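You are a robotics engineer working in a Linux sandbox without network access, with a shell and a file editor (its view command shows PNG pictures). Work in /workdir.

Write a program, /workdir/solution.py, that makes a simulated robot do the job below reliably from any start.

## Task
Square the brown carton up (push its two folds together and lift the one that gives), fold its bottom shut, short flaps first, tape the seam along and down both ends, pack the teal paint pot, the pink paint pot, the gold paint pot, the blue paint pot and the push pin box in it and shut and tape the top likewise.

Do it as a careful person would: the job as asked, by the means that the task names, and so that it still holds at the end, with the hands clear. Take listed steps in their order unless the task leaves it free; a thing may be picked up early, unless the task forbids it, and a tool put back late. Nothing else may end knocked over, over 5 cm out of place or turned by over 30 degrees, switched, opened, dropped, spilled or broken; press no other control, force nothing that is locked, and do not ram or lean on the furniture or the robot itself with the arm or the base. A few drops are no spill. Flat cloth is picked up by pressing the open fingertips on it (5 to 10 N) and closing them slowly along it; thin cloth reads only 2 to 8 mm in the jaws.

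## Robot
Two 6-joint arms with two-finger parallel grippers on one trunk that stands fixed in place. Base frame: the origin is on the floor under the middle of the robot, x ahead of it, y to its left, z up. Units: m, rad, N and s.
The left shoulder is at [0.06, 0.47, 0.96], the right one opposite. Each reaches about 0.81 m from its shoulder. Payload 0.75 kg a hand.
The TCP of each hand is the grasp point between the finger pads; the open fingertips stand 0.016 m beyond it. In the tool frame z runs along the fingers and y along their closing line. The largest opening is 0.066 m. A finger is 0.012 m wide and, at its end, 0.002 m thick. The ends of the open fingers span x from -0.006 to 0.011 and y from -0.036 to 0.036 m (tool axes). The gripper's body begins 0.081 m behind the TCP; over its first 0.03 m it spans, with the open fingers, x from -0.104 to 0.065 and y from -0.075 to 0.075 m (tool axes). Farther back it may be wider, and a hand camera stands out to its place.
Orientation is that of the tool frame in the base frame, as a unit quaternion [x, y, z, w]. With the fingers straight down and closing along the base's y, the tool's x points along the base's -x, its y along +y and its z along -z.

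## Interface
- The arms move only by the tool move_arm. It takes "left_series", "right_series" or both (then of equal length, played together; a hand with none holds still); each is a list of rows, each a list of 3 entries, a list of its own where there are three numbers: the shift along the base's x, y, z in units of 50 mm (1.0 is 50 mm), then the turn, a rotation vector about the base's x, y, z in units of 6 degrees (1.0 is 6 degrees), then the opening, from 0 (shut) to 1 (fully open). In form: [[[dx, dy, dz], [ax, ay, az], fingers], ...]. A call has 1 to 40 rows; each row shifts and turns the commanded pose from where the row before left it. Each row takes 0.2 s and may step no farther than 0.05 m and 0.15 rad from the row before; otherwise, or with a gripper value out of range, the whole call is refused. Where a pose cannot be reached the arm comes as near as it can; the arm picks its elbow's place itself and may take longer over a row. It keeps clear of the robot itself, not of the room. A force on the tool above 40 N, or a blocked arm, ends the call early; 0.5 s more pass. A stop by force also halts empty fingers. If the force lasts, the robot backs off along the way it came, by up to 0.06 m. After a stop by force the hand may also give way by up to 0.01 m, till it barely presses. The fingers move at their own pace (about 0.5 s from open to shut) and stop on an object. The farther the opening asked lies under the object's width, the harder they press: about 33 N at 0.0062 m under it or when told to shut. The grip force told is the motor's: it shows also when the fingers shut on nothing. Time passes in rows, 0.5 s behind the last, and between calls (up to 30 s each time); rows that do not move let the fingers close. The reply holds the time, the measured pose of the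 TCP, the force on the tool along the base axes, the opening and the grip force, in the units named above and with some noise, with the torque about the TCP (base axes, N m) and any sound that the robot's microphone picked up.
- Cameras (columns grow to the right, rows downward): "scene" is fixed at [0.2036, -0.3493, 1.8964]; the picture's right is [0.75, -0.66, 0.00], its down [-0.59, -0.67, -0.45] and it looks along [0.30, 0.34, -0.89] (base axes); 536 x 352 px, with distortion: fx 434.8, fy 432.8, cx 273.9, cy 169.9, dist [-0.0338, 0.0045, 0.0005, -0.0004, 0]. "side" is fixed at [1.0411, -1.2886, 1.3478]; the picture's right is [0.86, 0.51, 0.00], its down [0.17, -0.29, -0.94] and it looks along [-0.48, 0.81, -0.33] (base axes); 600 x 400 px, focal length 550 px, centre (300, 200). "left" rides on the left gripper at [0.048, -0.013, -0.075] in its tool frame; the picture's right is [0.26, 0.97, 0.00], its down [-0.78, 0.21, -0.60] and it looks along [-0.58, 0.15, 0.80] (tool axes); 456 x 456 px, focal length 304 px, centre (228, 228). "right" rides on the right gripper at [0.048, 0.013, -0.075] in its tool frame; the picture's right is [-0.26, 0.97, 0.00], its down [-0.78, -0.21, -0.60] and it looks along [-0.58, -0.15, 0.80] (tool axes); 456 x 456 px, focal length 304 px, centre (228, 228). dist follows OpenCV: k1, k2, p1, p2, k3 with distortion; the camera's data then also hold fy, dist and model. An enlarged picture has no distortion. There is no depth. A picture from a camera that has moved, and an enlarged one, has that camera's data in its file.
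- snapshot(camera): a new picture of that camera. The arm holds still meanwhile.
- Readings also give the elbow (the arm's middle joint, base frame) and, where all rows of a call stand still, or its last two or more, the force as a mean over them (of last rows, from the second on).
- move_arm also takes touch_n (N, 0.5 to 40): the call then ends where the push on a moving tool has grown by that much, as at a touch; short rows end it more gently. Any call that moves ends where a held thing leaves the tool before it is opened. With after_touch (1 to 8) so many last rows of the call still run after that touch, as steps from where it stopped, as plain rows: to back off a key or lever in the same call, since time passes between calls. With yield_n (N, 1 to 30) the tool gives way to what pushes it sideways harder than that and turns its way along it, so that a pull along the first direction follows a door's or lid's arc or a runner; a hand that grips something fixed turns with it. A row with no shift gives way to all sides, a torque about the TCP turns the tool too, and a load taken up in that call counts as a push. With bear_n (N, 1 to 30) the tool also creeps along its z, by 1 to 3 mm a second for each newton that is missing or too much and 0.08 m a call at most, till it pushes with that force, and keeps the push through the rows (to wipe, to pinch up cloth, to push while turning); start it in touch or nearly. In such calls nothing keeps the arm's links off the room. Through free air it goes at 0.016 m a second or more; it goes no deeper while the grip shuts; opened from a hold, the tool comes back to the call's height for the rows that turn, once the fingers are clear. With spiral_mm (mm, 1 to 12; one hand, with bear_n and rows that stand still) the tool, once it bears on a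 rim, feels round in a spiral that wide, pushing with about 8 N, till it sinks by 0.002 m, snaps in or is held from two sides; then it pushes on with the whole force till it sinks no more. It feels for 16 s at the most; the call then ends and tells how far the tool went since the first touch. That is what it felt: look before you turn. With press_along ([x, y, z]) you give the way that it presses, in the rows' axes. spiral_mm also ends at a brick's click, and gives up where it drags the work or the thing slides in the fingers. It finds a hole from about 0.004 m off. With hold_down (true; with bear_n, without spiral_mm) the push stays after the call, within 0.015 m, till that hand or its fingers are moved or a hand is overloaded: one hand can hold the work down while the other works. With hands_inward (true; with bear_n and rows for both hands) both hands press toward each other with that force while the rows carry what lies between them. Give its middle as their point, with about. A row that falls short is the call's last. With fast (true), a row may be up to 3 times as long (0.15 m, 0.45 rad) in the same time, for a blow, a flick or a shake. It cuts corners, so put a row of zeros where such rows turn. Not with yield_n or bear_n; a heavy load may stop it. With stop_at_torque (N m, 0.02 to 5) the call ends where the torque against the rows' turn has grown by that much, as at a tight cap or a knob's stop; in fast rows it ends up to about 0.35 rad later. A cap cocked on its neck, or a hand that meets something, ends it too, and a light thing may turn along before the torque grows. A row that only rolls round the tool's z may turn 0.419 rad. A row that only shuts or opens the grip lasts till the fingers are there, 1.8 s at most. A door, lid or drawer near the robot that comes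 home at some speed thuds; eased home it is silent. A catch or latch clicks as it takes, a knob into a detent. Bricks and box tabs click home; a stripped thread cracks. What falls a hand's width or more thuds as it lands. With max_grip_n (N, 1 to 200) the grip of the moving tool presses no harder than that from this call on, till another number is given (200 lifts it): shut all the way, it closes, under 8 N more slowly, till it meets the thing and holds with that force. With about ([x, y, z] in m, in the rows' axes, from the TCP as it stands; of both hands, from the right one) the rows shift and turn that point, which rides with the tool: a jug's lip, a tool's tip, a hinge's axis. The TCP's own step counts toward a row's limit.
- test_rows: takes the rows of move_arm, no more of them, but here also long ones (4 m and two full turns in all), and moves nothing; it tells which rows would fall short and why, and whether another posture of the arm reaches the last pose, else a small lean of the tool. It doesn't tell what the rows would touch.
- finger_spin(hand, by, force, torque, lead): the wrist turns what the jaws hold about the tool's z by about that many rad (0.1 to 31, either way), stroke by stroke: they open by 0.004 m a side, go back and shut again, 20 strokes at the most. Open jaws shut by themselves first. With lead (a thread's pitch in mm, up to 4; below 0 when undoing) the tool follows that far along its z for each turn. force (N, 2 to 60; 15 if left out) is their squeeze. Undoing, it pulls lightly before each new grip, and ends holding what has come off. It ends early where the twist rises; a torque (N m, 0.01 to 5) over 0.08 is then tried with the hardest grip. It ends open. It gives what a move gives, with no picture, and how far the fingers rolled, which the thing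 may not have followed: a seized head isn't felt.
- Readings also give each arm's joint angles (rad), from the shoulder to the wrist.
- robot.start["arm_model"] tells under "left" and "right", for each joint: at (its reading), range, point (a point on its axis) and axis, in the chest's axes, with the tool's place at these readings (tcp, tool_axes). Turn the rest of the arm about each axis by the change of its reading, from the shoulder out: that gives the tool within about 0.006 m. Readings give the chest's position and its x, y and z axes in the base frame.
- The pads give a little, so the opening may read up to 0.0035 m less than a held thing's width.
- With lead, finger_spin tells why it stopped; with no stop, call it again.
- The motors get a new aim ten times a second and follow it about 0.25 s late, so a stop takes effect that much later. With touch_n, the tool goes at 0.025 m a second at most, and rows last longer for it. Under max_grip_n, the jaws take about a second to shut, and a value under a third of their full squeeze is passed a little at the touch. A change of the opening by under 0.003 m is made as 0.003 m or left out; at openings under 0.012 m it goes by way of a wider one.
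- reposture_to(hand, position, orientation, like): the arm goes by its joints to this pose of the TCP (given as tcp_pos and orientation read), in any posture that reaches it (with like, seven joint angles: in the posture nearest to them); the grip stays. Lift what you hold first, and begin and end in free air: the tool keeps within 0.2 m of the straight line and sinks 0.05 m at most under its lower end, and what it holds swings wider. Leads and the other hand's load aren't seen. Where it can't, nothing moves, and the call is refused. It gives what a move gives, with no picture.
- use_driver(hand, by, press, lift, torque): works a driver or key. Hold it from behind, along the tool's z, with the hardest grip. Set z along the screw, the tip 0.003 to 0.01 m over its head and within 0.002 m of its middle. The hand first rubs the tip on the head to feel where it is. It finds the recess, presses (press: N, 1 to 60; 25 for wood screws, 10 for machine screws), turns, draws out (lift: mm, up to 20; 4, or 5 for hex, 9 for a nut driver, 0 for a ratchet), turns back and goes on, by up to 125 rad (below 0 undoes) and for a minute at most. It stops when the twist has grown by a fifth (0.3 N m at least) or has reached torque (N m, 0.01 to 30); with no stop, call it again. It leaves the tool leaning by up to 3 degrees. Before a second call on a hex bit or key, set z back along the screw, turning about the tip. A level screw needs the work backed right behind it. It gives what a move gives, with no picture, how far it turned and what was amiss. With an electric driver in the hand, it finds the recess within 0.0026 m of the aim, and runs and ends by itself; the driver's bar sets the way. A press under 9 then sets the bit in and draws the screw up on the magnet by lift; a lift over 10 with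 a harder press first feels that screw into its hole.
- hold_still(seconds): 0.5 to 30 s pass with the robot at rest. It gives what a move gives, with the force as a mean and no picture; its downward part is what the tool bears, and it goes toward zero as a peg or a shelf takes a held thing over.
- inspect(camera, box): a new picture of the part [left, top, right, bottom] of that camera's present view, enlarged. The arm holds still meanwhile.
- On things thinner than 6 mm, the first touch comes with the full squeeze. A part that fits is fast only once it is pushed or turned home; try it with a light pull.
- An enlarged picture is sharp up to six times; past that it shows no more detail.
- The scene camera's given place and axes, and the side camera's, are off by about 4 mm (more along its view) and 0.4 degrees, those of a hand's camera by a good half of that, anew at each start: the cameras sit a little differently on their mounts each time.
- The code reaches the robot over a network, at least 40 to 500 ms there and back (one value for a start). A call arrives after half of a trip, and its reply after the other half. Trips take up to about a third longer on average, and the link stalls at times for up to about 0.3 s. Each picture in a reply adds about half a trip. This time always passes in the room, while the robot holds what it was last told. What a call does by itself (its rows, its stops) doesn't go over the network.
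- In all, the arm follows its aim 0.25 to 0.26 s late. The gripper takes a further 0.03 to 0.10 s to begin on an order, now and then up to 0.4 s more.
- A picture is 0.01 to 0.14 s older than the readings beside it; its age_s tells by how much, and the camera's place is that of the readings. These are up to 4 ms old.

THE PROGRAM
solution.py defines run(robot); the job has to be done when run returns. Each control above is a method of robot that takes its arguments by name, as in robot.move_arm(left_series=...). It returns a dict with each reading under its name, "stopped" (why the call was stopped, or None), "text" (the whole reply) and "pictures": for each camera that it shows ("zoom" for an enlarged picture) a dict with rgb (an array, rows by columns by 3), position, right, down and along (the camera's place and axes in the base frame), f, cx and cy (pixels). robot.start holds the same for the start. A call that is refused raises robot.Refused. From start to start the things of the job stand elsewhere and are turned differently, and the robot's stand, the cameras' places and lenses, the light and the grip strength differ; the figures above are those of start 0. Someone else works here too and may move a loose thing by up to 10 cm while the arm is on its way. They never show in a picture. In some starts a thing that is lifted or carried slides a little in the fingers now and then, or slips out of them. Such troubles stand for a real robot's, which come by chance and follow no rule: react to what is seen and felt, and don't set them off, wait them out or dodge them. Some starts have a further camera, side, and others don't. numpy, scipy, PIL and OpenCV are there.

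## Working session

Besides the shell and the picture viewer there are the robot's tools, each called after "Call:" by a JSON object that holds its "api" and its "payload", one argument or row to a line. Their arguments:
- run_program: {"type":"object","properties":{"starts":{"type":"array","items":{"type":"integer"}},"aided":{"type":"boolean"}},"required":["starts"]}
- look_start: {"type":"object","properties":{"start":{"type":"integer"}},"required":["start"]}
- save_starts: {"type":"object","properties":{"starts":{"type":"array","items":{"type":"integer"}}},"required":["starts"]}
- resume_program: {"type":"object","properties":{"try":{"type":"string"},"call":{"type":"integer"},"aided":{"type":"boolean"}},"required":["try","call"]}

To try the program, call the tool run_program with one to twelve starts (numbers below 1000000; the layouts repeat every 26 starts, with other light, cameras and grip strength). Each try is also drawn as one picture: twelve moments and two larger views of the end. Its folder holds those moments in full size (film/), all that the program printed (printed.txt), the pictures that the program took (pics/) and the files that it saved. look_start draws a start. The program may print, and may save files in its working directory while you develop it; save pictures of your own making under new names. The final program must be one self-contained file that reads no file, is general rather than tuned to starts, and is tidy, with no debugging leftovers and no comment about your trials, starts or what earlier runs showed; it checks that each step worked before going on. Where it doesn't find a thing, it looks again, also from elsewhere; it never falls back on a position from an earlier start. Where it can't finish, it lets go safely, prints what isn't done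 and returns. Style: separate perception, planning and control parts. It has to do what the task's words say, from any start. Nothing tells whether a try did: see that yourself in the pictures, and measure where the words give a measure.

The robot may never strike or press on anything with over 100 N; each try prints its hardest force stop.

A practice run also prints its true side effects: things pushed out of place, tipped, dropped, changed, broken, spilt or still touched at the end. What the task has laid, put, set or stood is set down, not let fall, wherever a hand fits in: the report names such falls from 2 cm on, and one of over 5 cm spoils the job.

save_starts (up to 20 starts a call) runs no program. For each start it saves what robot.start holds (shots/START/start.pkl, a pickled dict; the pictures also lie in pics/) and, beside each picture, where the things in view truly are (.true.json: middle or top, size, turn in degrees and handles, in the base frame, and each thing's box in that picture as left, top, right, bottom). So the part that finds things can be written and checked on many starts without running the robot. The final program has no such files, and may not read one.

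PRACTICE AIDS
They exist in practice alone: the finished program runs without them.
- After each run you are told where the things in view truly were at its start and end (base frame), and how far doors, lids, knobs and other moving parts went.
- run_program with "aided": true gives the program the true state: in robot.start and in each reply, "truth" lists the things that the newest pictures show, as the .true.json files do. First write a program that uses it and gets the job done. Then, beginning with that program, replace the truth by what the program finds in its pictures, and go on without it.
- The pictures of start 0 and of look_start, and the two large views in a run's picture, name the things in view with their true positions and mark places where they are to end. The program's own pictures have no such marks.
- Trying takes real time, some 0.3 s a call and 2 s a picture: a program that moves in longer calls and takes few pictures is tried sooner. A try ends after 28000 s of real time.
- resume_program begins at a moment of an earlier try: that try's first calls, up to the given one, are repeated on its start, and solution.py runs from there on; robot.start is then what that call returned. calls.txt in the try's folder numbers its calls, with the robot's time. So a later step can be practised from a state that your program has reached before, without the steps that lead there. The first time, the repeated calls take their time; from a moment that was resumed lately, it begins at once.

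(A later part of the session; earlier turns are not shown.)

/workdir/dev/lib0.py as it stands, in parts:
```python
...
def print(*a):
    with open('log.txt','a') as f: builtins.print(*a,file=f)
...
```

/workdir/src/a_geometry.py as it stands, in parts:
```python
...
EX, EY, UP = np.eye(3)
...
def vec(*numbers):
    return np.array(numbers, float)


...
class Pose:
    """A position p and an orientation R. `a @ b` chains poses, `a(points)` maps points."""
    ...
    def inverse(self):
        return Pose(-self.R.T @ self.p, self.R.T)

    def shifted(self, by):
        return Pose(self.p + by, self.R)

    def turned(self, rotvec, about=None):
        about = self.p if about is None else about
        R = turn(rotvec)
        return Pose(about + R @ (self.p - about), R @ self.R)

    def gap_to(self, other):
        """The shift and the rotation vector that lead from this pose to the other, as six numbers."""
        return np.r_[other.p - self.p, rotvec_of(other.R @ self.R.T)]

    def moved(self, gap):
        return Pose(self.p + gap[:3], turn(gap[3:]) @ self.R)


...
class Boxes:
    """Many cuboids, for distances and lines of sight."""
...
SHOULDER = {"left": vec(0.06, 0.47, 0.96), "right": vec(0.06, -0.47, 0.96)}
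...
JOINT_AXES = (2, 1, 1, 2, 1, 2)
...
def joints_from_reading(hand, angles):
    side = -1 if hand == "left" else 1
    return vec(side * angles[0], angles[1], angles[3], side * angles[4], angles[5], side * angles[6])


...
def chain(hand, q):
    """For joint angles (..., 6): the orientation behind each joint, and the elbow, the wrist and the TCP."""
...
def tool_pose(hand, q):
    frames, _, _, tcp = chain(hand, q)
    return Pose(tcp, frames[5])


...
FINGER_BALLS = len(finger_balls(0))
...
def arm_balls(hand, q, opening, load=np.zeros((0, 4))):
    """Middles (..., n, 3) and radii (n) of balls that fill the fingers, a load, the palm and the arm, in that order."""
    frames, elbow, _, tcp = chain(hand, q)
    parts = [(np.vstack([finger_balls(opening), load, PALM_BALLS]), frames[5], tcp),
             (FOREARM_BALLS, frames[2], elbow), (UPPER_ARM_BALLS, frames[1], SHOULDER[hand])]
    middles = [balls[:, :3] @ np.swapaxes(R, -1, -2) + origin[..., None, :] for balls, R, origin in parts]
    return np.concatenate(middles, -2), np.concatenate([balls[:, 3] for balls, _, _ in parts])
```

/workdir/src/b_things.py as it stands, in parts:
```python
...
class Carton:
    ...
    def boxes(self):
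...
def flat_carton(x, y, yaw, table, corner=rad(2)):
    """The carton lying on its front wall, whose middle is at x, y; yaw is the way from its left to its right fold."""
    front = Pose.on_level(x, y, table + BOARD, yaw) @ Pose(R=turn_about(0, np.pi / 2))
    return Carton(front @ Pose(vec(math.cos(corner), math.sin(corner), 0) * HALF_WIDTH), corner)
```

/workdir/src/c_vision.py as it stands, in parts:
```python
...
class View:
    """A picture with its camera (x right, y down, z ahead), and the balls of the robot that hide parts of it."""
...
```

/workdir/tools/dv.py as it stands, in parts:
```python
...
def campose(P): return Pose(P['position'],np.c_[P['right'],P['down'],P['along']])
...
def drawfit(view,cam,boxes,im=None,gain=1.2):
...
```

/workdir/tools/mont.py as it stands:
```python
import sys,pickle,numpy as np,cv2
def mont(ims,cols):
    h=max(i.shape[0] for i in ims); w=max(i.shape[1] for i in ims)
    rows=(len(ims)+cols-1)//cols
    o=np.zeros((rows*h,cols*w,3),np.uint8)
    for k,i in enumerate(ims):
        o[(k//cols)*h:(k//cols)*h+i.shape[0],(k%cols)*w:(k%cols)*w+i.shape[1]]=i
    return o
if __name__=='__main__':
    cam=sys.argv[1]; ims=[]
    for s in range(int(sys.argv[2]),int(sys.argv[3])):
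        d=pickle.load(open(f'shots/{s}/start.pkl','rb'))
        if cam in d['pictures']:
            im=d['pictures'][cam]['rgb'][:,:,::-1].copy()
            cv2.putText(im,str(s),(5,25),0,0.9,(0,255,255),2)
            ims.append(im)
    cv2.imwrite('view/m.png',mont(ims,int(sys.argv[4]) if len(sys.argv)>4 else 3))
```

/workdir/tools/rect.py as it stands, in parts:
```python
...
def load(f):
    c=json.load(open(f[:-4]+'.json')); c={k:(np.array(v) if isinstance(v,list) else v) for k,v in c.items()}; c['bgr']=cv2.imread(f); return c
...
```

```bash
cd /workdir; cat src/b_things.py src/c_vision.py
```

```text
# ======================================================================================
# The things of the job
# ======================================================================================

BOARD = 0.0034                      # thickness of the card
HALF_LENGTH, HALF_WIDTH = 0.105, 0.075
LONG_HINGE, SHORT_HINGE = 0.048, 0.044
FLAP, SLOT = 0.076, 0.003
WALLS = ("front", "right", "back", "left")
LONG_WALLS, SHORT_WALLS = ("front", "back"), ("left", "right")
BOTTOM, TOP = 1, -1


class Carton:
    """Four walls and eight flaps. Its frame lies in its middle, x along the long walls, z from top to bottom.

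    `corner` is the angle between the front and the left wall; a flap's angle is 0 in line with its wall
    and a right angle when shut. Flaps are named (wall, end), the end being BOTTOM or TOP.
    """

    def __init__(self, pose, corner, flaps=None):
        self.pose, self.corner = pose, corner
        self.flaps = dict(flaps or {(wall, end): 0.0 for wall in WALLS for end in (-1, 1)})

    def changed(self, pose=None, corner=None, flaps=None):
        return Carton(pose or self.pose, self.corner if corner is None else corner, {**self.flaps, **(flaps or {})})

    def wall_frame(self, wall):
        """In the middle of a wall's inner face: x along it, y inward, z toward the bottom."""
        slant = vec(math.cos(self.corner), math.sin(self.corner), 0)
        middle, heading = {"front": (-slant * HALF_WIDTH, 0), "back": (slant * HALF_WIDTH, np.pi),
                           "right": (EX * HALF_LENGTH, self.corner),
                           "left": (-EX * HALF_LENGTH, self.corner + np.pi)}[wall]
        return self.pose @ Pose.on_level(*middle, heading)

    def flap_frame(self, wall, end, angle=None):
        """In the middle of a flap's hinge: x along the hinge, y toward its inner face, `end` * z along the flap."""
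        angle = self.flaps[wall, end] if angle is None else angle
        hinge = LONG_HINGE if wall in LONG_WALLS else SHORT_HINGE
        return self.wall_frame(wall) @ Pose((0, -BOARD / 2, end * hinge), turn_about(0, -end * angle))

    def boxes(self):
        out = []
        for wall in WALLS:
            half, hinge = (HALF_LENGTH, LONG_HINGE) if wall in LONG_WALLS else (HALF_WIDTH, SHORT_HINGE)
            out.append(Box.between(wall, self.wall_frame(wall), (-half, -BOARD, -hinge), (half, 0, hinge), "card"))
            for end in (-1, 1):
                out.append(Box.between((wall, end), self.flap_frame(wall, end), (SLOT - half, -BOARD / 2, 0),
                                       (half - SLOT, BOARD / 2, end * FLAP), "card"))
        return out


def flat_carton(x, y, yaw, table, corner=rad(2)):
    """The carton lying on its front wall, whose middle is at x, y; yaw is the way from its left to its right fold."""
    front = Pose.on_level(x, y, table + BOARD, yaw) @ Pose(R=turn_about(0, np.pi / 2))
    return Carton(front @ Pose(vec(math.cos(corner), math.sin(corner), 0) * HALF_WIDTH), corner)


# ======================================================================================
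# Perception: pictures, and fitting models to their edges
# ======================================================================================

COLOURS = {  # hue, how far the hue may stray, least and most saturation, least brightness
    "card": (33, 14, 0.24, 0.85, 0.10), "tape": (27, 8, 0.60, 1.0, 0.15), "red": (2, 12, 0.45, 1.0, 0.18),
    "teal": (180, 16, 0.45, 1.0, 0.25), "pink": (333, 18, 0.38, 1.0, 0.30), "gold": (40, 9, 0.50, 1.0, 0.35),
    "blue": (216, 11, 0.50, 1.0, 0.25), "purple": (268, 22, 0.35, 1.0, 0.15), "table": (210, 25, 0.07, 0.48, 0.20)}


def likeness(rgb, colour):
    """How much pixels (RGB, 0 to 1) look like a named colour, from 0 to 1."""
    hue, stray, palest, deepest, darkest = COLOURS[colour]
    hsv = cv2.cvtColor(np.float32(rgb).reshape(-1, 1, 3), cv2.COLOR_RGB2HSV).reshape(rgb.shape)
    off = np.abs((hsv[..., 0] - hue + 180) % 360 - 180)
    margins = ((stray - off) / 6, (hsv[..., 1] - palest) / 0.08, (deepest - hsv[..., 1]) / 0.08 + (deepest == 1),
               (hsv[..., 2] - darkest) / 0.05)
    return np.clip(np.minimum.reduce(margins) + 0.5, 0, 1)


class View:
    """A picture with its camera (x right, y down, z ahead), and the balls of the robot that hide parts of it."""

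    def __init__(self, picture, pose, hiding=(np.zeros((0, 3)), np.zeros(0))):
        self.rgb = cv2.GaussianBlur(np.float32(picture["rgb"]) / 255, (0, 0), 0.8)
        self.pose, self.hiding = pose, hiding
        self.focal, self.centre = picture["f"], vec(picture["cx"], picture["cy"]) - 0.5
        self.size = vec(*self.rgb.shape[1::-1])

    def project(self, points, pose=None):
        """Pixel places and depths."""
        local = (pose or self.pose).inverse()(points)
        return self.centre + self.focal * local[..., :2] / np.maximum(local[..., 2:], 1e-4), local[..., 2]

    def rays(self, pixels, pose=None):
        flat = (np.asarray(pixels, float) - self.centre) / self.focal
        return np.concatenate([flat, np.ones_like(flat[..., :1])], -1) @ (pose or self.pose).R.T

    def at_height(self, pixels, z):
        rays = self.rays(pixels)
        return self.pose.p + rays * (z - self.pose.p[2]) / rays[..., 2:]

    def colours_at(self, pixels):
        grid = np.float32(pixels).reshape(-1, pixels.shape[-2], 2)
        found = cv2.remap(self.rgb, grid, None, cv2.INTER_LINEAR, borderMode=cv2.BORDER_REPLICATE)
        return found.reshape(pixels.shape[:-1] + (3,))

    def shows(self, points, pose=None, border=3):
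        """Which points lie in the picture and are not hidden by the robot."""
        pixels, depth = self.project(points, pose)
        seen = (depth > 0.02) & np.all((pixels > border) & (pixels < self.size - 1 - border), -1)
        way, balls = self.rays(pixels) * depth[..., None], self.hiding[0] - self.pose.p
        length = np.linalg.norm(way, axis=-1, keepdims=True)
        along = (way / length) @ balls.T
        aside = (balls ** 2).sum(-1) - along ** 2
        return seen & ~np.any((along > 0) & (along < length) & (aside < self.hiding[1] ** 2), -1)


def prism_edges(corners):
    """The edges of a prism of half height 1 over a polygon: their ends and the normals of the faces beside them."""
    following = np.roll(corners, -1, 0)
    sides = np.c_[following[:, 1] - corners[:, 1], corners[:, 0] - following[:, 0], np.zeros(len(corners))]
    edges = []
    for a, b, side, before in zip(corners, following, sides, np.roll(sides, 1, 0)):
        edges += [((*a, z), (*b, z), side, UP * z) for z in (-1, 1)] + [((*a, -1), (*a, 1), side, before)]
    return np.array(edges, float).transpose(1, 0, 2)


CUBOID_EDGES = prism_edges(np.array([(1, 1), (-1, 1), (-1, -1), (1, -1)]))
DRUM_EDGES = prism_edges(np.array([(math.cos(a), math.sin(a)) for a in np.arange(32) * np.pi / 16]))


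class Outline:
    """Points on the visible outlines of coloured boxes, each with the way out of its box in the picture."""

    def __init__(self, view, camera, boxes, spacing=9.0):
        found = [self.of_box(view, camera, box, spacing) + (i,) for i, box in enumerate(boxes.list) if box.colour]
        local, along = (np.vstack([f[k] for f in found]) for k in (0, 1))
        index = np.concatenate([np.full(len(f[0]), f[2]) for f in found])
        points = np.einsum("nij,nj->ni", boxes.R[index], local) + boxes.p[index]
        outward = np.cross(along, points - camera.p)
        outward *= np.sign(np.einsum("ni,ni->n", outward, points - boxes.p[index]))[:, None]
        normal = (outward @ camera.R)[:, :2]
        normal /= np.linalg.norm(normal, axis=1, keepdims=True) + 1e-12
        pixels, depth = view.project(points, camera)
        hidden = boxes.pierced(camera.p, points)
        hidden[np.arange(len(index)), index] = np.inf
        keep = view.shows(points, camera) & ((1 - hidden.min(1)) * depth < 0.001)
        beyond = boxes.pierced(camera.p, camera.p + view.rays(pixels + 2.5 * normal, camera) * depth[:, None])
        behind, step = beyond.argmin(1), (beyond.min(1) - 1) * depth
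        colours = np.array([box.colour or "" for box in boxes.list])
        inner = np.isfinite(step) & (colours[behind] == colours[index])
        faces = np.einsum("bij,bj->bi", boxes.R, np.eye(3)[boxes.half.argmin(1)])
        flush = np.abs(np.einsum("ni,ni->n", faces[behind], faces[index])) > 0.9
        keep &= ~(inner & flush & (step < 0.012))
        self.local, self.index, self.normal, self.inner = local[keep], index[keep], normal[keep], inner[keep]
        self.pixels, self.depth, self.colour = pixels[keep], depth[keep], colours[index[keep]]

    @staticmethod
    def of_box(view, camera, box, spacing):
        a, b, one, other = DRUM_EDGES if box.drum else CUBOID_EDGES
        eye = box.pose.inverse()(camera.p) / box.half
        rim = (((eye - a) * one).sum(1) > 0) != (((eye - a) * other).sum(1) > 0)
        a, b = a[rim] * box.half, b[rim] * box.half
        step = max(spacing * np.linalg.norm(box.pose.p - camera.p) / view.focal, 0.003)
        counts = np.maximum(np.round(np.linalg.norm(b - a, axis=1) / step).astype(int), int(box.drum))
        edge = np.repeat(np.arange(len(a)), counts)
        share = (np.arange(len(edge)) - np.repeat(np.cumsum(counts) - counts, counts) + 0.5) / counts[edge]
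        return a[edge] + (b - a)[edge] * share[:, None], (b - a)[edge] @ box.pose.R.T

    def points(self, boxes):
        return np.einsum("nij,nj->ni", boxes.R[self.index], self.local) + boxes.p[self.index]

    def search(self, view, reach):
        """The likeliest edge within `reach` pixels of each point: how far outward it lies, and how clear it is."""
        offsets = np.arange(-math.ceil(reach.max()) - 4, math.ceil(reach.max()) + 5)
        along = self.normal[:, ::-1] * (-1, 1)
        line = self.pixels[:, None] + offsets[:, None] * self.normal[:, None]
        profile = sum(view.colours_at(line + k * along[:, None]) for k in (-2, 0, 2)) / 3
        like = np.zeros(profile.shape[:2])
        for colour in set(self.colour):
            like[self.colour == colour] = likeness(profile[self.colour == colour], colour)
        change = np.linalg.norm(profile[:, 2:] - profile[:, :-2], axis=-1)[:, 2:-2]
        inside, outside = like[:, :-6], like[:, 6:]
        brightness = profile.max(-1)
        fits = np.where(self.inner[:, None], inside * outside, inside * (1 - outside) * (brightness[:, 6:] > 0.13))
        clear = fits * np.minimum(change / (0.25 * brightness[:, 3:-3] + 0.02), 1 + change)
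        offsets = offsets[3:-3]
        inside_picture = np.all((line[:, 3:-3] > 3) & (line[:, 3:-3] < view.size - 4), -1)
        peak = (change[:, 1:-1] >= change[:, :-2]) & (change[:, 1:-1] > change[:, 2:]) & inside_picture[:, 1:-1]
        near = np.exp(-(offsets[1:-1] / reach[:, None]) ** 2) * (np.abs(offsets[1:-1]) <= reach[:, None])
        score = peak * clear[:, 1:-1] * near
        rows, best = np.arange(len(score)), score.argmax(1) + 1
        low, top, high = (change[rows, best + k] for k in (-1, 0, 1))
        shift = np.clip(0.5 * (high - low) / (2 * top - low - high + 1e-9), -0.5, 0.5)
        return offsets[best] + shift, np.minimum(clear[rows, best], 1) * (score.max(1) > 0.05)


class Fit:
    """The numbers of a model that make its outline lie on the edges in some views.

    `model(x)` gives the boxes and the pose of each view's camera; `spread` tells how far each number may be off.
    """

    def __init__(self, views, model, guess, spread, rounds=7):
        guess, spread = np.array(guess, float), np.array(spread, float)
        self.x, doubt = guess.copy(), np.diag(spread ** 2)
        for _ in range(rounds):
            slopes, offsets, clear, widths, inner = self.measure(views, model, spread, doubt)
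            self.seen = len(offsets)
            step = np.zeros(len(guess))
            for narrowing in (1.0, 0.6, 0.35, 0.2, 0.12, 0.0):
                scale = np.maximum(widths * narrowing, 0.8)
                weight = clear * np.where(inner, 0.3, 1) / (1 + ((offsets - slopes @ step) / scale) ** 2) ** 2 / scale ** 2
                self.knowledge = slopes.T @ (slopes * weight[:, None]) / 6
                step = np.linalg.solve(self.knowledge + np.diag(spread ** -2.0),
                                       slopes.T @ (weight * offsets) / 6 + (guess - self.x) / spread ** 2)
            self.x += step
            self.doubt = np.linalg.inv(self.knowledge + np.diag(spread ** -2.0))
            doubt = doubt * 0.3 + self.doubt
        close = (np.abs(offsets - slopes @ step) < 2) & (clear > 0.15)
        self.matched = int(close.sum())
        self.share = float(close[~inner].sum() / max((~inner).sum(), 1))

    def measure(self, views, model, spread, doubt):
        boxes, cameras = model(self.x)
        nudged = [model(self.x + nudge) for nudge in np.diag(spread * 1e-3)]
        columns = [(np.zeros((0, len(spread))), np.zeros(0), np.zeros(0), np.zeros(0), np.zeros(0, bool))]
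        for k, view in enumerate(views):
            outline = Outline(view, cameras[k], boxes)
            if not len(outline.index):
                continue
            moved = np.array([view.project(outline.points(b), c[k])[0] - outline.pixels for b, c in nudged])
            slopes = np.einsum("pni,ni->np", moved, outline.normal) / (spread * 1e-3)
            widths = np.clip(np.sqrt(np.einsum("np,pq,nq->n", slopes, doubt, slopes)), 1.5, 35)
            columns.append((slopes, *outline.search(view, 2 * widths + 1), widths, outline.inner))
        return (np.concatenate(column) for column in zip(*columns))
```

```bash
cd /workdir; cat src/e_planning.py tools/dv.py dev/c1.py; ls runs | tail -8; ls runs/067_start20
```

```text
# ======================================================================================
# Planning: where an arm may go
# ======================================================================================

NO_LOAD = np.zeros((0, 4))
SAFE_LOW = np.maximum(JOINT_LOW + 0.04, (-2.0, -1.5, 0.5, -3.1, 0.25, -3.1))
SAFE_HIGH = np.minimum(JOINT_HIGH - 0.04, (2.0, 1.2, 2.75, 3.1, 2.2, 3.1))


def joint_margin(q):
    """How far the joints keep inside their range and from the stretched arm and the straight wrist."""
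    return np.minimum(q - SAFE_LOW, SAFE_HIGH - q).min(-1)


def joint_track(hand, poses):
    """Joint angles along a row of poses, or None where the arm cannot follow it in one sweep."""
    track = [joints_for(hand, pose) for pose in poses]
    if any(q is None for q in track):
        return None
    track = np.array(track)
    if joint_margin(track).min() < 0 or np.abs(np.diff(track, axis=0)).max(initial=0) > 2.5:
        return None
    return track


def between(start, end, step=0.02, step_angle=0.1):
    """Poses on the straight way from one pose (left out) to another."""
    gap = start.gap_to(end)
    count = max(1, math.ceil(max(np.linalg.norm(gap[:3]) / step, np.linalg.norm(gap[3:]) / step_angle) - 1e-6))
    return [start.moved(gap * (i + 1) / count) for i in range(count)]


def through(poses, step=0.02, step_angle=0.1):
    """Poses on the straight ways through a row of poses."""
    return [poses[0]] + [p for a, b in zip(poses, poses[1:]) for p in between(a, b, step, step_angle)]


def ball_gap(one, other):
    """The least distance between two sets of balls (middles, radii); the middles may have leading axes."""
    squares = ((one[0] ** 2).sum(-1)[..., :, None] + (other[0] ** 2).sum(-1)[..., None, :]
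               - 2 * one[0] @ np.swapaxes(other[0], -1, -2))
    return (np.sqrt(np.maximum(squares, 0)) - one[1][:, None] - other[1]).min((-1, -2))


class Room:
    """What one arm, with its opening and its load, has to keep clear of."""

    def __init__(self, hand, opening, boxes, other_arm=None, load=NO_LOAD):
        self.hand, self.opening, self.load, self.other_arm = hand, opening, load, other_arm
        self.boxes = Boxes(boxes)

    def balls(self, q):
        return arm_balls(self.hand, q, self.opening, self.load)

    def clearance(self, q, touching=()):
        """The least gap at each set of joint angles. Fingers and load may meet the boxes named in `touching`."""
        middles, radii = self.balls(q)
        gaps = self.boxes.distance(middles) - radii[:, None]
        allowed = np.array([box.name in touching for box in self.boxes.list], bool)
        gaps[..., :FINGER_BALLS + len(self.load), allowed] = np.inf
        least = gaps.min((-1, -2))
        hand = FINGER_BALLS + len(self.load) + len(PALM_BALLS)
        own_arm = middles[..., hand + len(FOREARM_BALLS):, :], radii[hand + len(FOREARM_BALLS):]
        least = np.minimum(least, ball_gap((middles[..., :hand, :], radii[:hand]), own_arm))
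        if self.other_arm is not None:
            least = np.minimum(least, ball_gap((middles, radii), self.other_arm) - 0.005)
        return least


class Route:
    """A search for a clear way between two sets of joint angles."""

    WEIGHT = vec(1.0, 1.0, 0.8, 0.45, 0.45, 0.3)

    def __init__(self, room, start, goal, margin=0.035):
        self.room, self.start, self.goal, self.margin = room, start, goal, margin
        self.ends = [(q, float(room.clearance(q)) - 0.002) for q in (start, goal)]
        self.random = np.random.default_rng(0)

    def span(self, a, b):
        return np.linalg.norm((a - b) * self.WEIGHT, axis=-1)

    def is_clear(self, a, b):
        """Near the two ends less than the full margin will do, as they may lie close to things."""
        q = np.linspace(a, b, int(self.span(a, b) / 0.035) + 2)
        needed = np.minimum.reduce([np.full(len(q), self.margin)] + [gap + 0.06 * self.span(q, end) for end, gap in self.ends])
        return all(np.all(self.room.clearance(q[k::3]) >= needed[k::3]) for k in range(min(3, len(q))))

    def find(self):
        if self.is_clear(self.start, self.goal):
            return [self.start, self.goal]
        trees = [[(self.start, None)], [(self.goal, None)]]
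        low = np.maximum(np.minimum(self.start, self.goal) - 0.7, SAFE_LOW)
        high = np.minimum(np.maximum(self.start, self.goal) + 0.7, SAFE_HIGH)
        for attempt in range(1500):
            growing, waiting = trees[attempt % 2], trees[1 - attempt % 2]
            if not self.grow(growing, self.random.uniform(low, high), self.random.uniform(0.08, 0.5)):
                continue
            if self.grow(waiting, growing[-1][0], np.inf):
                return self.shortened(self.branch(trees[0])[::-1] + self.branch(trees[1])[1:])
        raise Trouble(f"no clear way for the {self.room.hand} arm")

    def grow(self, tree, toward, longest):
        spans = self.span(np.array([q for q, _ in tree]), toward)
        near = int(spans.argmin())
        q = tree[near][0] + (toward - tree[near][0]) * min(1, longest / max(spans[near], 1e-9))
        clear = self.is_clear(tree[near][0], q)
        if clear:
            tree.append((q, near))
        return clear

    @staticmethod
    def branch(tree):
        out, at = [], len(tree) - 1
        while at is not None:
            out.append(tree[at][0])
            at = tree[at][1]
        return out

    def shortened(self, way):
        for _ in range(2):
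            way = [way[0]] + [q for a, b in zip(way, way[1:]) for q in np.linspace(a, b, 4)[1:]]
            short, at = [way[0]], 0
            while at < len(way) - 1:
                at = next((k for k in range(len(way) - 1, at + 1, -1) if self.is_clear(way[at], way[k])), at + 1)
                short.append(way[at])
            way = short[::-1]
        return way
"""helpers for offline work with the sources"""
import sys,pickle,json,glob,time,os
sys.path.insert(0,'/workdir/tools')
from mont import mont
for f in sorted(glob.glob('/workdir/src/*.py')): exec(compile(open(f).read(),f,'exec'))
np.set_printoptions(precision=3,suppress=True,linewidth=200)
def campose(P): return Pose(P['position'],np.c_[P['right'],P['down'],P['along']])
def truths(s):
    T={}
    for f in glob.glob(f'/workdir/shots/{s}/pics/*.true.json'):
        for t in json.load(open(f))['things']: T[t['name']]=t
    return T
def drawfit(view,cam,boxes,im=None,gain=1.2):
    im=np.clip(view.rgb[...,::-1]*255*gain,0,255).astype('uint8').copy() if im is None else im
    o=Outline(view,cam,boxes)
    if len(o.index):
        off,cl=o.search(view,np.full(len(o.index),4.))
        for p,i,d,c in zip(o.pixels,o.inner,off,cl):
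            cv2.circle(im,tuple(int(round(v*8)) for v in p),10,((255,128,0) if i else (0,255,0)) if abs(d)<2 and c>.15 else (0,0,255),-1,cv2.LINE_AA,3)
    return im
import pickle
def run(robot):
    st=robot.start; rng=np.random.default_rng(1); D=[]
    t=[x for x in st['truth'] if x['name']=='brown carton']
    t=t[0] if t else {'centre':[.43,.025,.742],'yaw':-90}
    C=flat_carton(*t['centre'][:2],rad(t['yaw']),.74); mid=C.pose.p
    boxes=[DECK,Box.between('table',Pose(),(.2,-.7,.6),(.9,.7,.80)),Box.between('leaf',Pose(),(.62,-.2,.7),(.9,.35,1.02))]
    q={h:joints_from_reading(h,st[h+'_joint angles']) for h in HANDS}
    aim={h:tool_pose(h,q[h]) for h in HANDS}
    last={}
    def go(h,goal):
        o='left' if h=='right' else 'right'
        way=Route(Room(h,.066,boxes,arm_balls(o,q[o],.066)),q[h],goal).find()
        ps=[]
        for a,b in zip(way,way[1:]): ps+=[tool_pose(h,x) for x in np.linspace(a,b,int(np.abs(a-b).max()/.06)+2)[1:]]
        ps=through([aim[h]]+ps,.045,.14)[1:]; ps+=[ps[-1]]*2
        for k in range(0,len(ps),40):
            rows=[]
            for p in ps[k:k+40]:
                g=aim[h].gap_to(p); rows.append([(g[:3]/.05).tolist(),(g[3:]/rad(6)).tolist(),1.0]); aim[h]=p
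            r=robot.move_arm(**{h+'_series':rows})
            if r['stopped'] or any('out of' in k for k in r): print('STOP',r['text']); raise SystemExit
        last['d']=np.sign(way[-1]-way[-2]); q[h]=goal; return r
    park={'left':joints_for('left',Pose((.3,.6,1.05),tool_axes(-UP,EY))),'right':joints_for('right',Pose((.3,-.6,1.05),tool_axes(-UP,EY)))}
    for h in HANDS: go(h,park[h])
    D.append(('scene',robot.inspect(camera='scene',box=[0,0,536,352])['pictures']['zoom']))
    for h in HANDS:
        P=st['pictures'][h]; cam=Pose(P['position'],np.c_[P['right'],P['down'],P['along']])
        mount=Pose(st[h+'_tcp_pos'],Rotation.from_quat(st[h+'_orientation']).as_matrix()).inverse()@cam
        n=0
        while n<30:
            z=unit(-UP+level(rng.normal(size=3))*.55); R=tool_axes(z,rng.normal(size=3))
            c=Pose(mid-z*rng.uniform(.33,.42),R@turn((-.33,0,0)))
            T=c@mount.inverse(); g=joints_for(h,T)
            if g is None or joint_margin(g)<.05 or Room(h,.066,boxes).clearance(g)<.04: continue
            r=go(h,g); n+=1
            P=robot.snapshot(camera=h)['pictures'][h]
            D.append((h,P,{k:v for k,v in r.items() if k.startswith(h)},g,last['d']))
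        go(h,park[h])
    pickle.dump((t,D),open('calib.pkl','wb'))
062_start20
063_start20
064_start20
065_start20
066_start20
067_start14
067_start15
067_start20
calib.pkl
calls.txt
film
film.png
pics
printed.txt
solution.py
```

```bash
cd /workdir; mkdir -p view; cat > tools/cal1.py <<'EOF'
exec(open('/workdir/tools/dv.py').read())
out={}
for s in (20,14,15):
    t,D=pickle.load(open(f'runs/067_start{s}/calib.pkl','rb'))
    print(s,t)
    C=flat_carton(.43,.025,rad(-90),.74) if s==20 else flat_carton(*t['centre'][:2],rad(t['yaw']),.74)
    B=Boxes(C.boxes()); ims=[]
    for k,(h,P,r,g,d) in enumerate(D[1:]):
        q=joints_from_reading(h,r[h+'_joint angles']); cam=campose(P)
        V=View(P,cam,tuple(x[:FINGER_BALLS] for x in arm_balls(h,q,.066)))
        f=Fit([V],lambda x:(B,[cam.moved(x)]),np.zeros(6),[.012]*3+[.05]*3,rounds=12)
        T=Pose(r[h+'_tcp_pos'],Rotation.from_quat(r[h+'_orientation']).as_matrix())
        out.setdefault((s,h),[]).append(dict(q=q,g=g,d=d,cam=cam,true=cam.moved(f.x),K=f.knowledge,share=f.share,m=f.matched,T=T))
        if s==20 and k%3==0:
            print(h,k,(f.x[:3]*1e3).round(1),np.degrees(f.x[3:]).round(1),f.matched,round(f.share,2),(np.sqrt(np.diag(f.doubt))*1e3).round(1))
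            ims.append(drawfit(V,cam.moved(f.x),B))
    if s==20: cv2.imwrite('view/m.png',cv2.resize(np.vstack([np.hstack(ims[i:i+5]) for i in range(0,20,5)]),None,fx=.7,fy=.7))
pickle.dump({k:[{a:((b.p,b.R) if isinstance(b,Pose) else b) for a,b in e.items()} for e in v] for k,v in out.items()},open('view/cal.pkl','wb'))
EOF
python tools/cal1.py
```

```text
20 {'name': 'brown carton', 'centre': [0.43, 0.025, 0.742], 'size': [0.21, 0.096, 0.004], 'yaw': -90.0, 'tilt': 0, 'foot_top_z': [0.74, 0.743]}
left 0 [0.8 4.6 6.9] [-1.7 -0.6 -1. ] 113 0.97 [ 6.7  2.5  1.8  6.7 16.4  3.5]
left 3 [-0.1  2.3  6.9] [-1.1  0.5 -1.1] 60 0.98 [ 7.6  6.4  4.8 16.8 15.9 10.3]
left 6 [5.2 7.5 3.5] [-1.  -0.4 -0.3] 124 0.96 [ 4.5  1.1  1.2  3.8 12.3  3.6]
left 9 [ 2.5  6.1 -0.5] [-0.9  0.4 -0.8] 76 0.9 [ 3.8  1.1  2.2  4.7 11.6  4.6]
left 12 [ 2.7  6.1 -0.2] [ 0.7  1.  -0.6] 67 0.93 [ 6.2  4.2  4.  12.7 16.2  5.6]
left 15 [-0.5  4.7  5.7] [-1.7  0.5 -0.9] 98 0.95 [ 4.3  2.3  2.9  8.  11.3  4.8]
left 18 [2.2 1.6 4.9] [-0.2  0.4 -1.4] 71 0.97 [ 6.7  6.   1.4 15.3 18.7  5.9]
left 21 [-2.1  2.8  4.3] [-0.9 -0.3 -1.2] 79 0.96 [ 8.9  3.5  2.8  8.1 22.1  3.9]
left 24 [0.9 4.3 4.8] [-0.9  1.3 -1.4] 74 1.0 [ 3.   4.1  2.6 10.8  8.2  5.4]
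left 27 [2.1 5.6 4.1] [-2.3  0.1 -0.8] 77 0.95 [ 4.   0.9  2.4  5.7 10.9  5.3]
right 30 [-5.6  6.3  4. ] [ 0.6 -3.2  2.7] 91 0.99 [1.3 4.1 2.  8.1 4.9 6. ]
right 33 [1.4 3.1 1.6] [-0.6 -3.1  2. ] 83 1.0 [ 3.4  3.5  3.9  8.  11.3  3.7]
right 36 [-0.5  3.  -7. ] [-2.5 -1.2  1.1] 83 0.99 [ 7.   2.9  1.9  7.2 19.2  3.2]
right 39 [ 1.6  6.5 -4.2] [-2.  -1.5  1.1] 83 1.0 [ 7.9  3.6  1.7  8.3 20.6  3.9]
right 42 [-2.1  6.4  5.3] [-0.2 -2.9  1.3] 82 1.0 [ 5.1  4.2  2.9  9.4 14.1  4.2]
right 45 [-0.2  4.1 -2.8] [-2.  -2.1  0.1] 67 0.96 [ 4.4  3.7  2.7  8.7 11.8  4.3]
right 48 [1.6 4.  3.4] [-0.5 -2.9  1.8] 67 0.99 [ 5.4  4.5  3.5 10.3 16.7  3.4]
right 51 [-4.6  0.4 -6. ] [-2.6 -2.2  1.7] 89 1.0 [1.8 2.2 4.4 7.3 9.1 4.7]
right 54 [-9.2  5.5 -2.8] [-2.6 -0.4  2.8] 79 1.0 [ 3.2  3.   7.3  7.  18.8  5.8]
right 57 [-2.4  7.3 -1.1] [-1.7 -2.   1.9] 88 0.99 [ 5.5  2.5  1.6  6.5 15.1  3.1]
14 {'name': 'brown carton', 'centre': [0.43, 0.025, 0.742], 'size': [0.21, 0.096, 0.004], 'yaw': -90.0, 'tilt': 0, 'foot_top_z': [0.74, 0.743]}
15 {'name': 'brown carton', 'centre': [0.43, 0.025, 0.742], 'size': [0.21, 0.096, 0.004], 'yaw': -90.0, 'tilt': 0, 'foot_top_z': [0.74, 0.743]}
```

View /workdir/view/m.png

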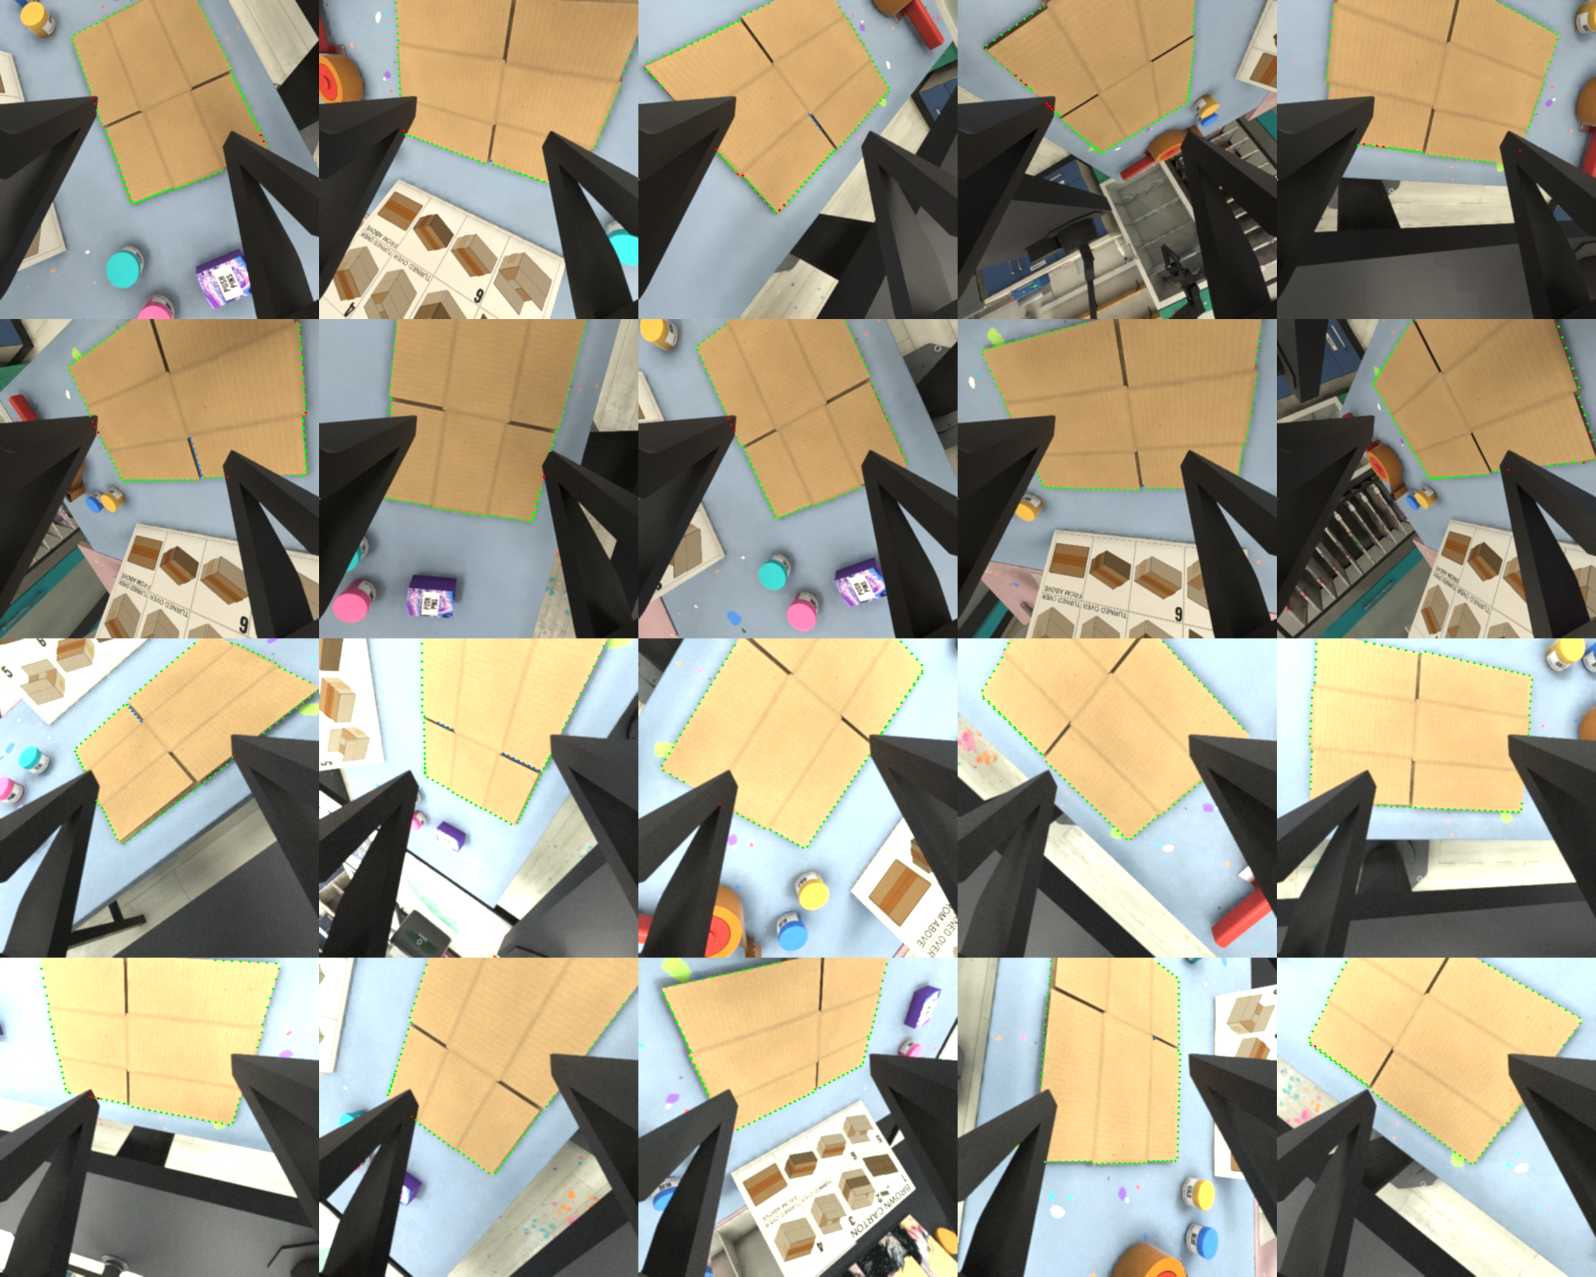

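```bash
cd /workdir; cat > tools/cal2.py <<'EOF'
exec(open('/workdir/tools/dv.py').read())
from scipy.optimize import least_squares
D=pickle.load(open('view/cal.pkl','rb'))
def grav(h,q):
    fr,el,wr,tcp=chain(h,q)
    axes=np.array([f[:,a] for f,a in zip(fr,JOINT_AXES)]); piv=np.array([SHOULDER[h],SHOULDER[h],el,wr,wr,wr])
    ms=[(1,.79,(SHOULDER[h]+el)/2+ .2*(el-SHOULDER[h])),(2,.32,el+(wr-el)*.35),(3,.41,el+(wr-el)*.85),(4,.1,wr+(tcp-wr)*.2),(5,.55,wr+(tcp-wr)*.5+fr[5][:,0]*-.012)]
    tau=np.zeros(6)
    for j,m,p in ms:
        for i in range(j+1): tau[i]+=axes[i]@np.cross(p-piv[i],-UP*9.81*m)
    return tau
def mk(use):
    n={'off':6,'mount':6,'flex':5,'back':6,'gsign':5,'base':6,'scale':6}
    idx={};k=0
    for u in use: idx[u]=slice(k,k+n[u]);k+=n[u]
    sp=np.concatenate([{'off':[.03]*6,'mount':[.0025]*3+[.005]*3,'flex':[.01,.01,.03,.03,.1],'back':[.01]*6,'gsign':[.01]*5,'base':[.004]*3+[.01]*3,'scale':[.01]*6}[u] for u in use])
    return idx,sp
def pred(h,e,x,idx):
    q=e['q'].copy(); g=grav(h,q)
    if 'off' in idx: q+=x[idx['off']]
    if 'flex' in idx: q[1:]+=x[idx['flex']]*g[1:]
    if 'back' in idx: q+=x[idx['back']]*e['d']
    if 'gsign' in idx: q[1:]+=x[idx['gsign']]*np.tanh(g[1:]/.05)
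    if 'scale' in idx: q+=x[idx['scale']]*(e['q']-vec(0,0,1.5,0,1.4,0))
    T=tool_pose(h,q)
    if 'base' in idx: b=x[idx['base']]; T=T.turned(b[3:],SHOULDER[h]).shifted(b[:3])
    M=tool_pose(h,e['q']).inverse()@Pose(*e['cam'])
    if 'mount' in idx: M=M.moved(x[idx['mount']])
    return T,T@M
def fit(h,E,use):
    idx,sp=mk(use)
    Ls=[np.linalg.cholesky(e['K']+np.diag(np.array([.012]*3+[.05]*3)**-2.)*.01).T for e in E]
    def res(x): return np.concatenate([L@pred(h,e,x,idx)[1].gap_to(Pose(*e['true'])) for e,L in zip(E,Ls)]+[x/sp])
    r=least_squares(res,np.zeros(len(sp)),x_scale=sp,loss='soft_l1',f_scale=2)
    return r,idx
if __name__=='__main__':
  for key,E in D.items():
    E=[e for e in E if e['share']>.85]
    print(key,len(E))
    for use in (['mount'],['off','mount'],['off','mount','flex'],['off','mount','back'],['off','mount','flex','back'],['off','mount','flex','gsign'],['off','mount','flex','base'],['off','mount','flex','scale'],['off','mount','flex','back','gsign','base','scale']):
        r,idx=fit(key[1],E,use)
        # error of predicted carton middle
        mid=vec(.43,-.05,.745); er=np.array([ (pred(key[1],e,r.x,idx)[1]@Pose(*e['true']).inverse())(mid)-mid for e in E])
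        print('  ',use,round(r.cost,1),'rms',(er.std(0)*1e3).round(1))
        if use[-1] in('back',) and len(use)==4 or use==['off','mount','flex']:
            for u in use: print('        ',u,(r.x[idx[u]]*1e3).round(1))
EOF
python tools/cal2.py
```

```text
(20, 'left') 30
   ['mount'] 1905.1 rms [3.9 6.9 6.5]
   ['off', 'mount'] 40.9 rms [0.4 0.6 0.5]
   ['off', 'mount', 'flex'] 38.9 rms [0.5 0.6 0.5]
         off [ 14.1  -1.5   5.  -28.4  15.1  38.8]
         mount [ 1.2 -2.5 -2.4  2.3 -0.7  1.3]
         flex [ 0.1 -1.7 -1.7  0.  30.9]
   ['off', 'mount', 'back'] 39.1 rms [0.4 0.6 0.5]
   ['off', 'mount', 'flex', 'back'] 37.0 rms [0.5 0.6 0.5]
         off [ 14.2  -0.3   3.5 -28.6  15.   39.1]
         mount [ 1.2 -2.5 -2.4  2.2 -0.7  1.3]
         flex [-0.1 -1.1 -2.2 -1.3 26.6]
         back [-0.   0.3 -0.1  0.  -0.2 -0.7]
   ['off', 'mount', 'flex', 'gsign'] 37.8 rms [0.5 0.6 0.5]
   ['off', 'mount', 'flex', 'base'] 28.8 rms [0.4 0.6 0.5]
   ['off', 'mount', 'flex', 'scale'] 37.1 rms [0.5 0.6 0.5]
   ['off', 'mount', 'flex', 'back', 'gsign', 'base', 'scale'] 24.6 rms [0.4 0.6 0.5]
(20, 'right') 28
   ['mount'] 3768.7 rms [ 7.9  8.7 10.6]
   ['off', 'mount'] 25.6 rms [0.7 0.4 0.8]
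   ['off', 'mount', 'flex'] 24.8 rms [0.7 0.3 0.9]
         off [ 20.8   1.5   3.4 -56.9 -15.8   9.9]
         mount [ 1.7 -0.3  1.5  4.  -0.8  0.1]
         flex [ -0.1   0.2   1.   -1.5 -13.7]
   ['off', 'mount', 'back'] 24.3 rms [0.7 0.4 0.9]
   ['off', 'mount', 'flex', 'back'] 23.7 rms [0.7 0.3 0.9]
         off [ 20.8   1.2   3.5 -56.9 -15.7   9.9]
         mount [ 1.7 -0.3  1.5  4.1 -0.8  0.2]
         flex [ -0.1   0.1   0.9  -1.4 -16.5]
         back [ 0.1 -0.4 -0.1 -0.   0.1  0.3]
   ['off', 'mount', 'flex', 'gsign'] 23.5 rms [0.6 0.4 0.9]
   ['off', 'mount', 'flex', 'base'] 18.9 rms [0.7 0.4 0.9]
   ['off', 'mount', 'flex', 'scale'] 24.1 rms [0.6 0.3 0.9]
   ['off', 'mount', 'flex', 'back', 'gsign', 'base', 'scale'] 15.9 rms [0.6 0.4 0.9]
(14, 'left') 19
   ['mount'] 2337.0 rms [ 9.1 10.8 11.4]
   ['off', 'mount'] 45.2 rms [0.9 0.8 1.2]
   ['off', 'mount', 'flex'] 36.4 rms [0.9 0.8 1.3]
         off [ 16.1  -9.1   2.5 -57.6  -0.3 -61.6]
         mount [ 0.5 -0.2 -3.  -2.7 -2.8 -1.4]
         flex [  0.9  -1.1   0.3   3.  104.2]
   ['off', 'mount', 'back'] 40.8 rms [0.9 0.8 1.2]
   ['off', 'mount', 'flex', 'back'] 35.7 rms [0.9 0.8 1.3]
         off [ 16.2  -7.4   1.7 -57.7   0.1 -61.6]
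         mount [ 0.6 -0.1 -3.1 -2.4 -3.1 -1.4]
         flex [  0.7  -1.1   0.4   2.2 100.5]
         back [ 0.2  0.3  0.2  0.   0.1 -0.4]
   ['off', 'mount', 'flex', 'gsign'] 34.5 rms [1.  0.7 1.3]
   ['off', 'mount', 'flex', 'base'] 19.8 rms [0.9 0.8 1.3]
   ['off', 'mount', 'flex', 'scale'] 34.9 rms [0.9 0.7 1.2]
   ['off', 'mount', 'flex', 'back', 'gsign', 'base', 'scale'] 16.6 rms [0.9 0.7 1.2]
(14, 'right') 30
   ['mount'] 3942.2 rms [8.4 8.6 7.8]
   ['off', 'mount'] 179.1 rms [0.7 1.  0.9]
   ['off', 'mount', 'flex'] 110.4 rms [0.6 0.9 0.8]
         off [  2.2 -10.    1.9  23.3 -35.2  18.9]
         mount [ 0.4 -1.7 -5.  -0.1  2.8  0.7]
         flex [ 1.4  1.7 16.1  2.6 91.8]
   ['off', 'mount', 'back'] 150.2 rms [0.7 0.9 0.8]
   ['off', 'mount', 'flex', 'back'] 100.1 rms [0.6 0.8 0.7]
         off [  2.2  -8.5  -0.9  23.3 -34.9  18.7]
         mount [ 0.4 -1.8 -5.4 -0.2  2.8  0.8]
         flex [ 1.4  2.2 13.6  3.2 84.9]
         back [-0.4 -0.7  0.  -0.8  0.9 -0.2]
   ['off', 'mount', 'flex', 'gsign'] 104.3 rms [0.5 0.8 0.8]
   ['off', 'mount', 'flex', 'base'] 31.3 rms [0.5 0.4 0.5]
   ['off', 'mount', 'flex', 'scale'] 83.6 rms [0.6 0.5 0.7]
   ['off', 'mount', 'flex', 'back', 'gsign', 'base', 'scale'] 26.6 rms [0.5 0.4 0.5]
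(15, 'left') 30
   ['mount'] 1097.8 rms [2.3 3.4 3.9]
   ['off', 'mount'] 27.1 rms [0.3 0.4 0.4]
   ['off', 'mount', 'flex'] 26.7 rms [0.3 0.4 0.4]
         off [-7.2  5.2 -1.6 18.9 -0.6 12.8]
         mount [ 0.3 -0.8  2.1  0.6 -0.4  0.3]
         flex [ 0.2 -1.1  0.   1.9 10.1]
   ['off', 'mount', 'back'] 25.2 rms [0.3 0.4 0.4]
   ['off', 'mount', 'flex', 'back'] 24.9 rms [0.3 0.4 0.4]
         off [-7.1  6.4 -2.3 18.8 -0.6 12.8]
         mount [ 0.4 -0.8  2.1  0.5 -0.4  0.4]
         flex [-0.  -0.9 -0.4  1.2  7.4]
         back [ 0.1  0.3  0.  -0.1 -0.  -0.3]
   ['off', 'mount', 'flex', 'gsign'] 24.8 rms [0.3 0.5 0.4]
   ['off', 'mount', 'flex', 'base'] 23.4 rms [0.3 0.5 0.4]
   ['off', 'mount', 'flex', 'scale'] 25.6 rms [0.3 0.4 0.4]
   ['off', 'mount', 'flex', 'back', 'gsign', 'base', 'scale'] 19.6 rms [0.4 0.4 0.4]
(15, 'right') 30
   ['mount'] 2177.2 rms [4.3 6.6 4.8]
   ['off', 'mount'] 57.8 rms [0.4 0.6 1. ]
   ['off', 'mount', 'flex'] 38.4 rms [0.4 0.6 0.8]
         off [-10.7  10.4  -5.8  12.1  28.4  23.2]
         mount [ 1.2  1.7  1.8  1.2 -4.5  0.4]
         flex [ -0.9  -0.7  -6.2  -2.4 -12.4]
   ['off', 'mount', 'back'] 53.3 rms [0.4 0.6 1. ]
   ['off', 'mount', 'flex', 'back'] 36.6 rms [0.4 0.6 0.8]
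         off [-10.7  10.4  -5.8  12.1  28.3  23.1]
         mount [ 1.1  1.7  1.7  1.2 -4.4  0.4]
         flex [-0.8 -0.7 -7.3 -2.8 -7.9]
         back [-0.2  0.2  0.1 -0.2 -0.3 -0.6]
   ['off', 'mount', 'flex', 'gsign'] 38.1 rms [0.4 0.6 0.8]
   ['off', 'mount', 'flex', 'base'] 26.9 rms [0.5 0.5 0.8]
   ['off', 'mount', 'flex', 'scale'] 30.0 rms [0.4 0.5 0.9]
   ['off', 'mount', 'flex', 'back', 'gsign', 'base', 'scale'] 24.6 rms [0.4 0.5 0.9]
```

```bash
cd /workdir; cat > tools/cal3.py <<'EOF'
__name__='x'
exec(open('/workdir/tools/cal2.py').read())
for key,E in D.items():
    E=[e for e in E if e['share']>.85]
    for use in (['off','mount','base'],):
        r,idx=fit(key[1],E,use)
        print(key,round(r.cost,1),*[(u,(r.x[idx[u]]*1e3).round(1)) for u in use])
for s in (14,15,20,0,1,2,3):
    st=pickle.load(open(f'shots/{s}/start.pkl','rb')); print(s,st['chest position'],st['chest axes'],[ (round(j['point'][0],4),round(j['point'][1],4),round(j['point'][2],4)) for j in st['arm_model']['left']['joints'][:1]] if 'joints' in st['arm_model']['left'] else st['arm_model']['left'].keys())
EOF
python tools/cal3.py
```

```text
(20, 'left') 29.5 ('off', array([  9.3,   0.7,   0.7, -28.6,  14.6,  36.3])) ('mount', array([ 1.5, -2.1, -2.6,  3.7, -1.4,  1.3])) ('base', array([ 2.8,  1.8, -0.8, -4.6,  1.1,  1. ]))
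(20, 'right') 19.7 ('off', array([ 12.8,   0.3,   4.1, -57.1, -16. ,   3.2])) ('mount', array([ 1.3, -0.3,  1.2,  5.2,  0.5, -0. ])) ('base', array([-3.3,  2.3, -1.9,  1.4, -2.1,  1.4]))
(14, 'left') 24.4 ('off', array([ 16.3,  -4.9,  -6.3, -56.7,   0.7, -59.1])) ('mount', array([ 0.6,  0.1, -0.5, -2.8, -3.5, -1.1])) ('base', array([-1.8,  3.2, -1.3, -4.6,  6.9,  1.8]))
(14, 'right') 34.7 ('off', array([ -7.7,  -7.2,  -3.4,  22.6, -33.4,   5.7])) ('mount', array([ 0.2, -2.4, -1.7,  1. ,  2.4,  0.6])) ('base', array([-8.5, -1.3, -2.3, -1. ,  6.4, -0.8]))
(15, 'left') 24.0 ('off', array([-3.9,  6.9, -6.1, 19.3, -0.4, 16.1])) ('mount', array([ 0.3, -0.8,  2. ,  0.1, -0.1,  0.5])) ('base', array([-1.1, -0.4, -0.3, -2.2,  2.7, -0.4]))
(15, 'right') 28.2 ('off', array([-6.4,  5.3, -2. , 12.4, 28.1, 26.1])) ('mount', array([ 1.3,  1.8,  0.4,  0.3, -4.4,  0.4])) ('base', array([ 2.9, -0.3, -2.9,  6.1, -4.4, -0.7]))
14 [0.0, -0.0001, 0.9599] [[1.0, -0.0002, 0.0], [0.0002, 1.0, 0.0], [0.0, 0.0, 1.0]] dict_keys(['at', 'range', 'point', 'axis', 'slides', 'tcp', 'tool_axes'])
15 [0.0, -0.0001, 0.9601] [[1.0, -0.0002, 0.0], [0.0002, 1.0, 0.0], [0.0, 0.0, 1.0]] dict_keys(['at', 'range', 'point', 'axis', 'slides', 'tcp', 'tool_axes'])
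20 [-0.0001, 0.0001, 0.96] [[1.0, -0.0002, 0.0], [0.0002, 1.0, 0.0], [0.0, 0.0, 1.0]] dict_keys(['at', 'range', 'point', 'axis', 'slides', 'tcp', 'tool_axes'])
0 [-0.0001, -0.0, 0.96] [[1.0, 0.0, 0.0], [0.0, 1.0, 0.0], [0.0, 0.0, 1.0]] dict_keys(['at', 'range', 'point', 'axis', 'slides', 'tcp', 'tool_axes'])
1 [0.0, 0.0, 0.9601] [[1.0, 0.0, 0.0], [0.0, 1.0, 0.0], [0.0, 0.0, 1.0]] dict_keys(['at', 'range', 'point', 'axis', 'slides', 'tcp', 'tool_axes'])
2 [0.0, 0.0001, 0.9599] [[1.0, -0.0002, 0.0], [0.0002, 1.0, 0.0], [0.0, 0.0, 1.0]] dict_keys(['at', 'range', 'point', 'axis', 'slides', 'tcp', 'tool_axes'])
3 [-0.0, -0.0, 0.9599] [[1.0, 0.0, 0.0], [0.0, 1.0, 0.0], [0.0, 0.0, 1.0]] dict_keys(['at', 'range', 'point', 'axis', 'slides', 'tcp', 'tool_axes'])
```

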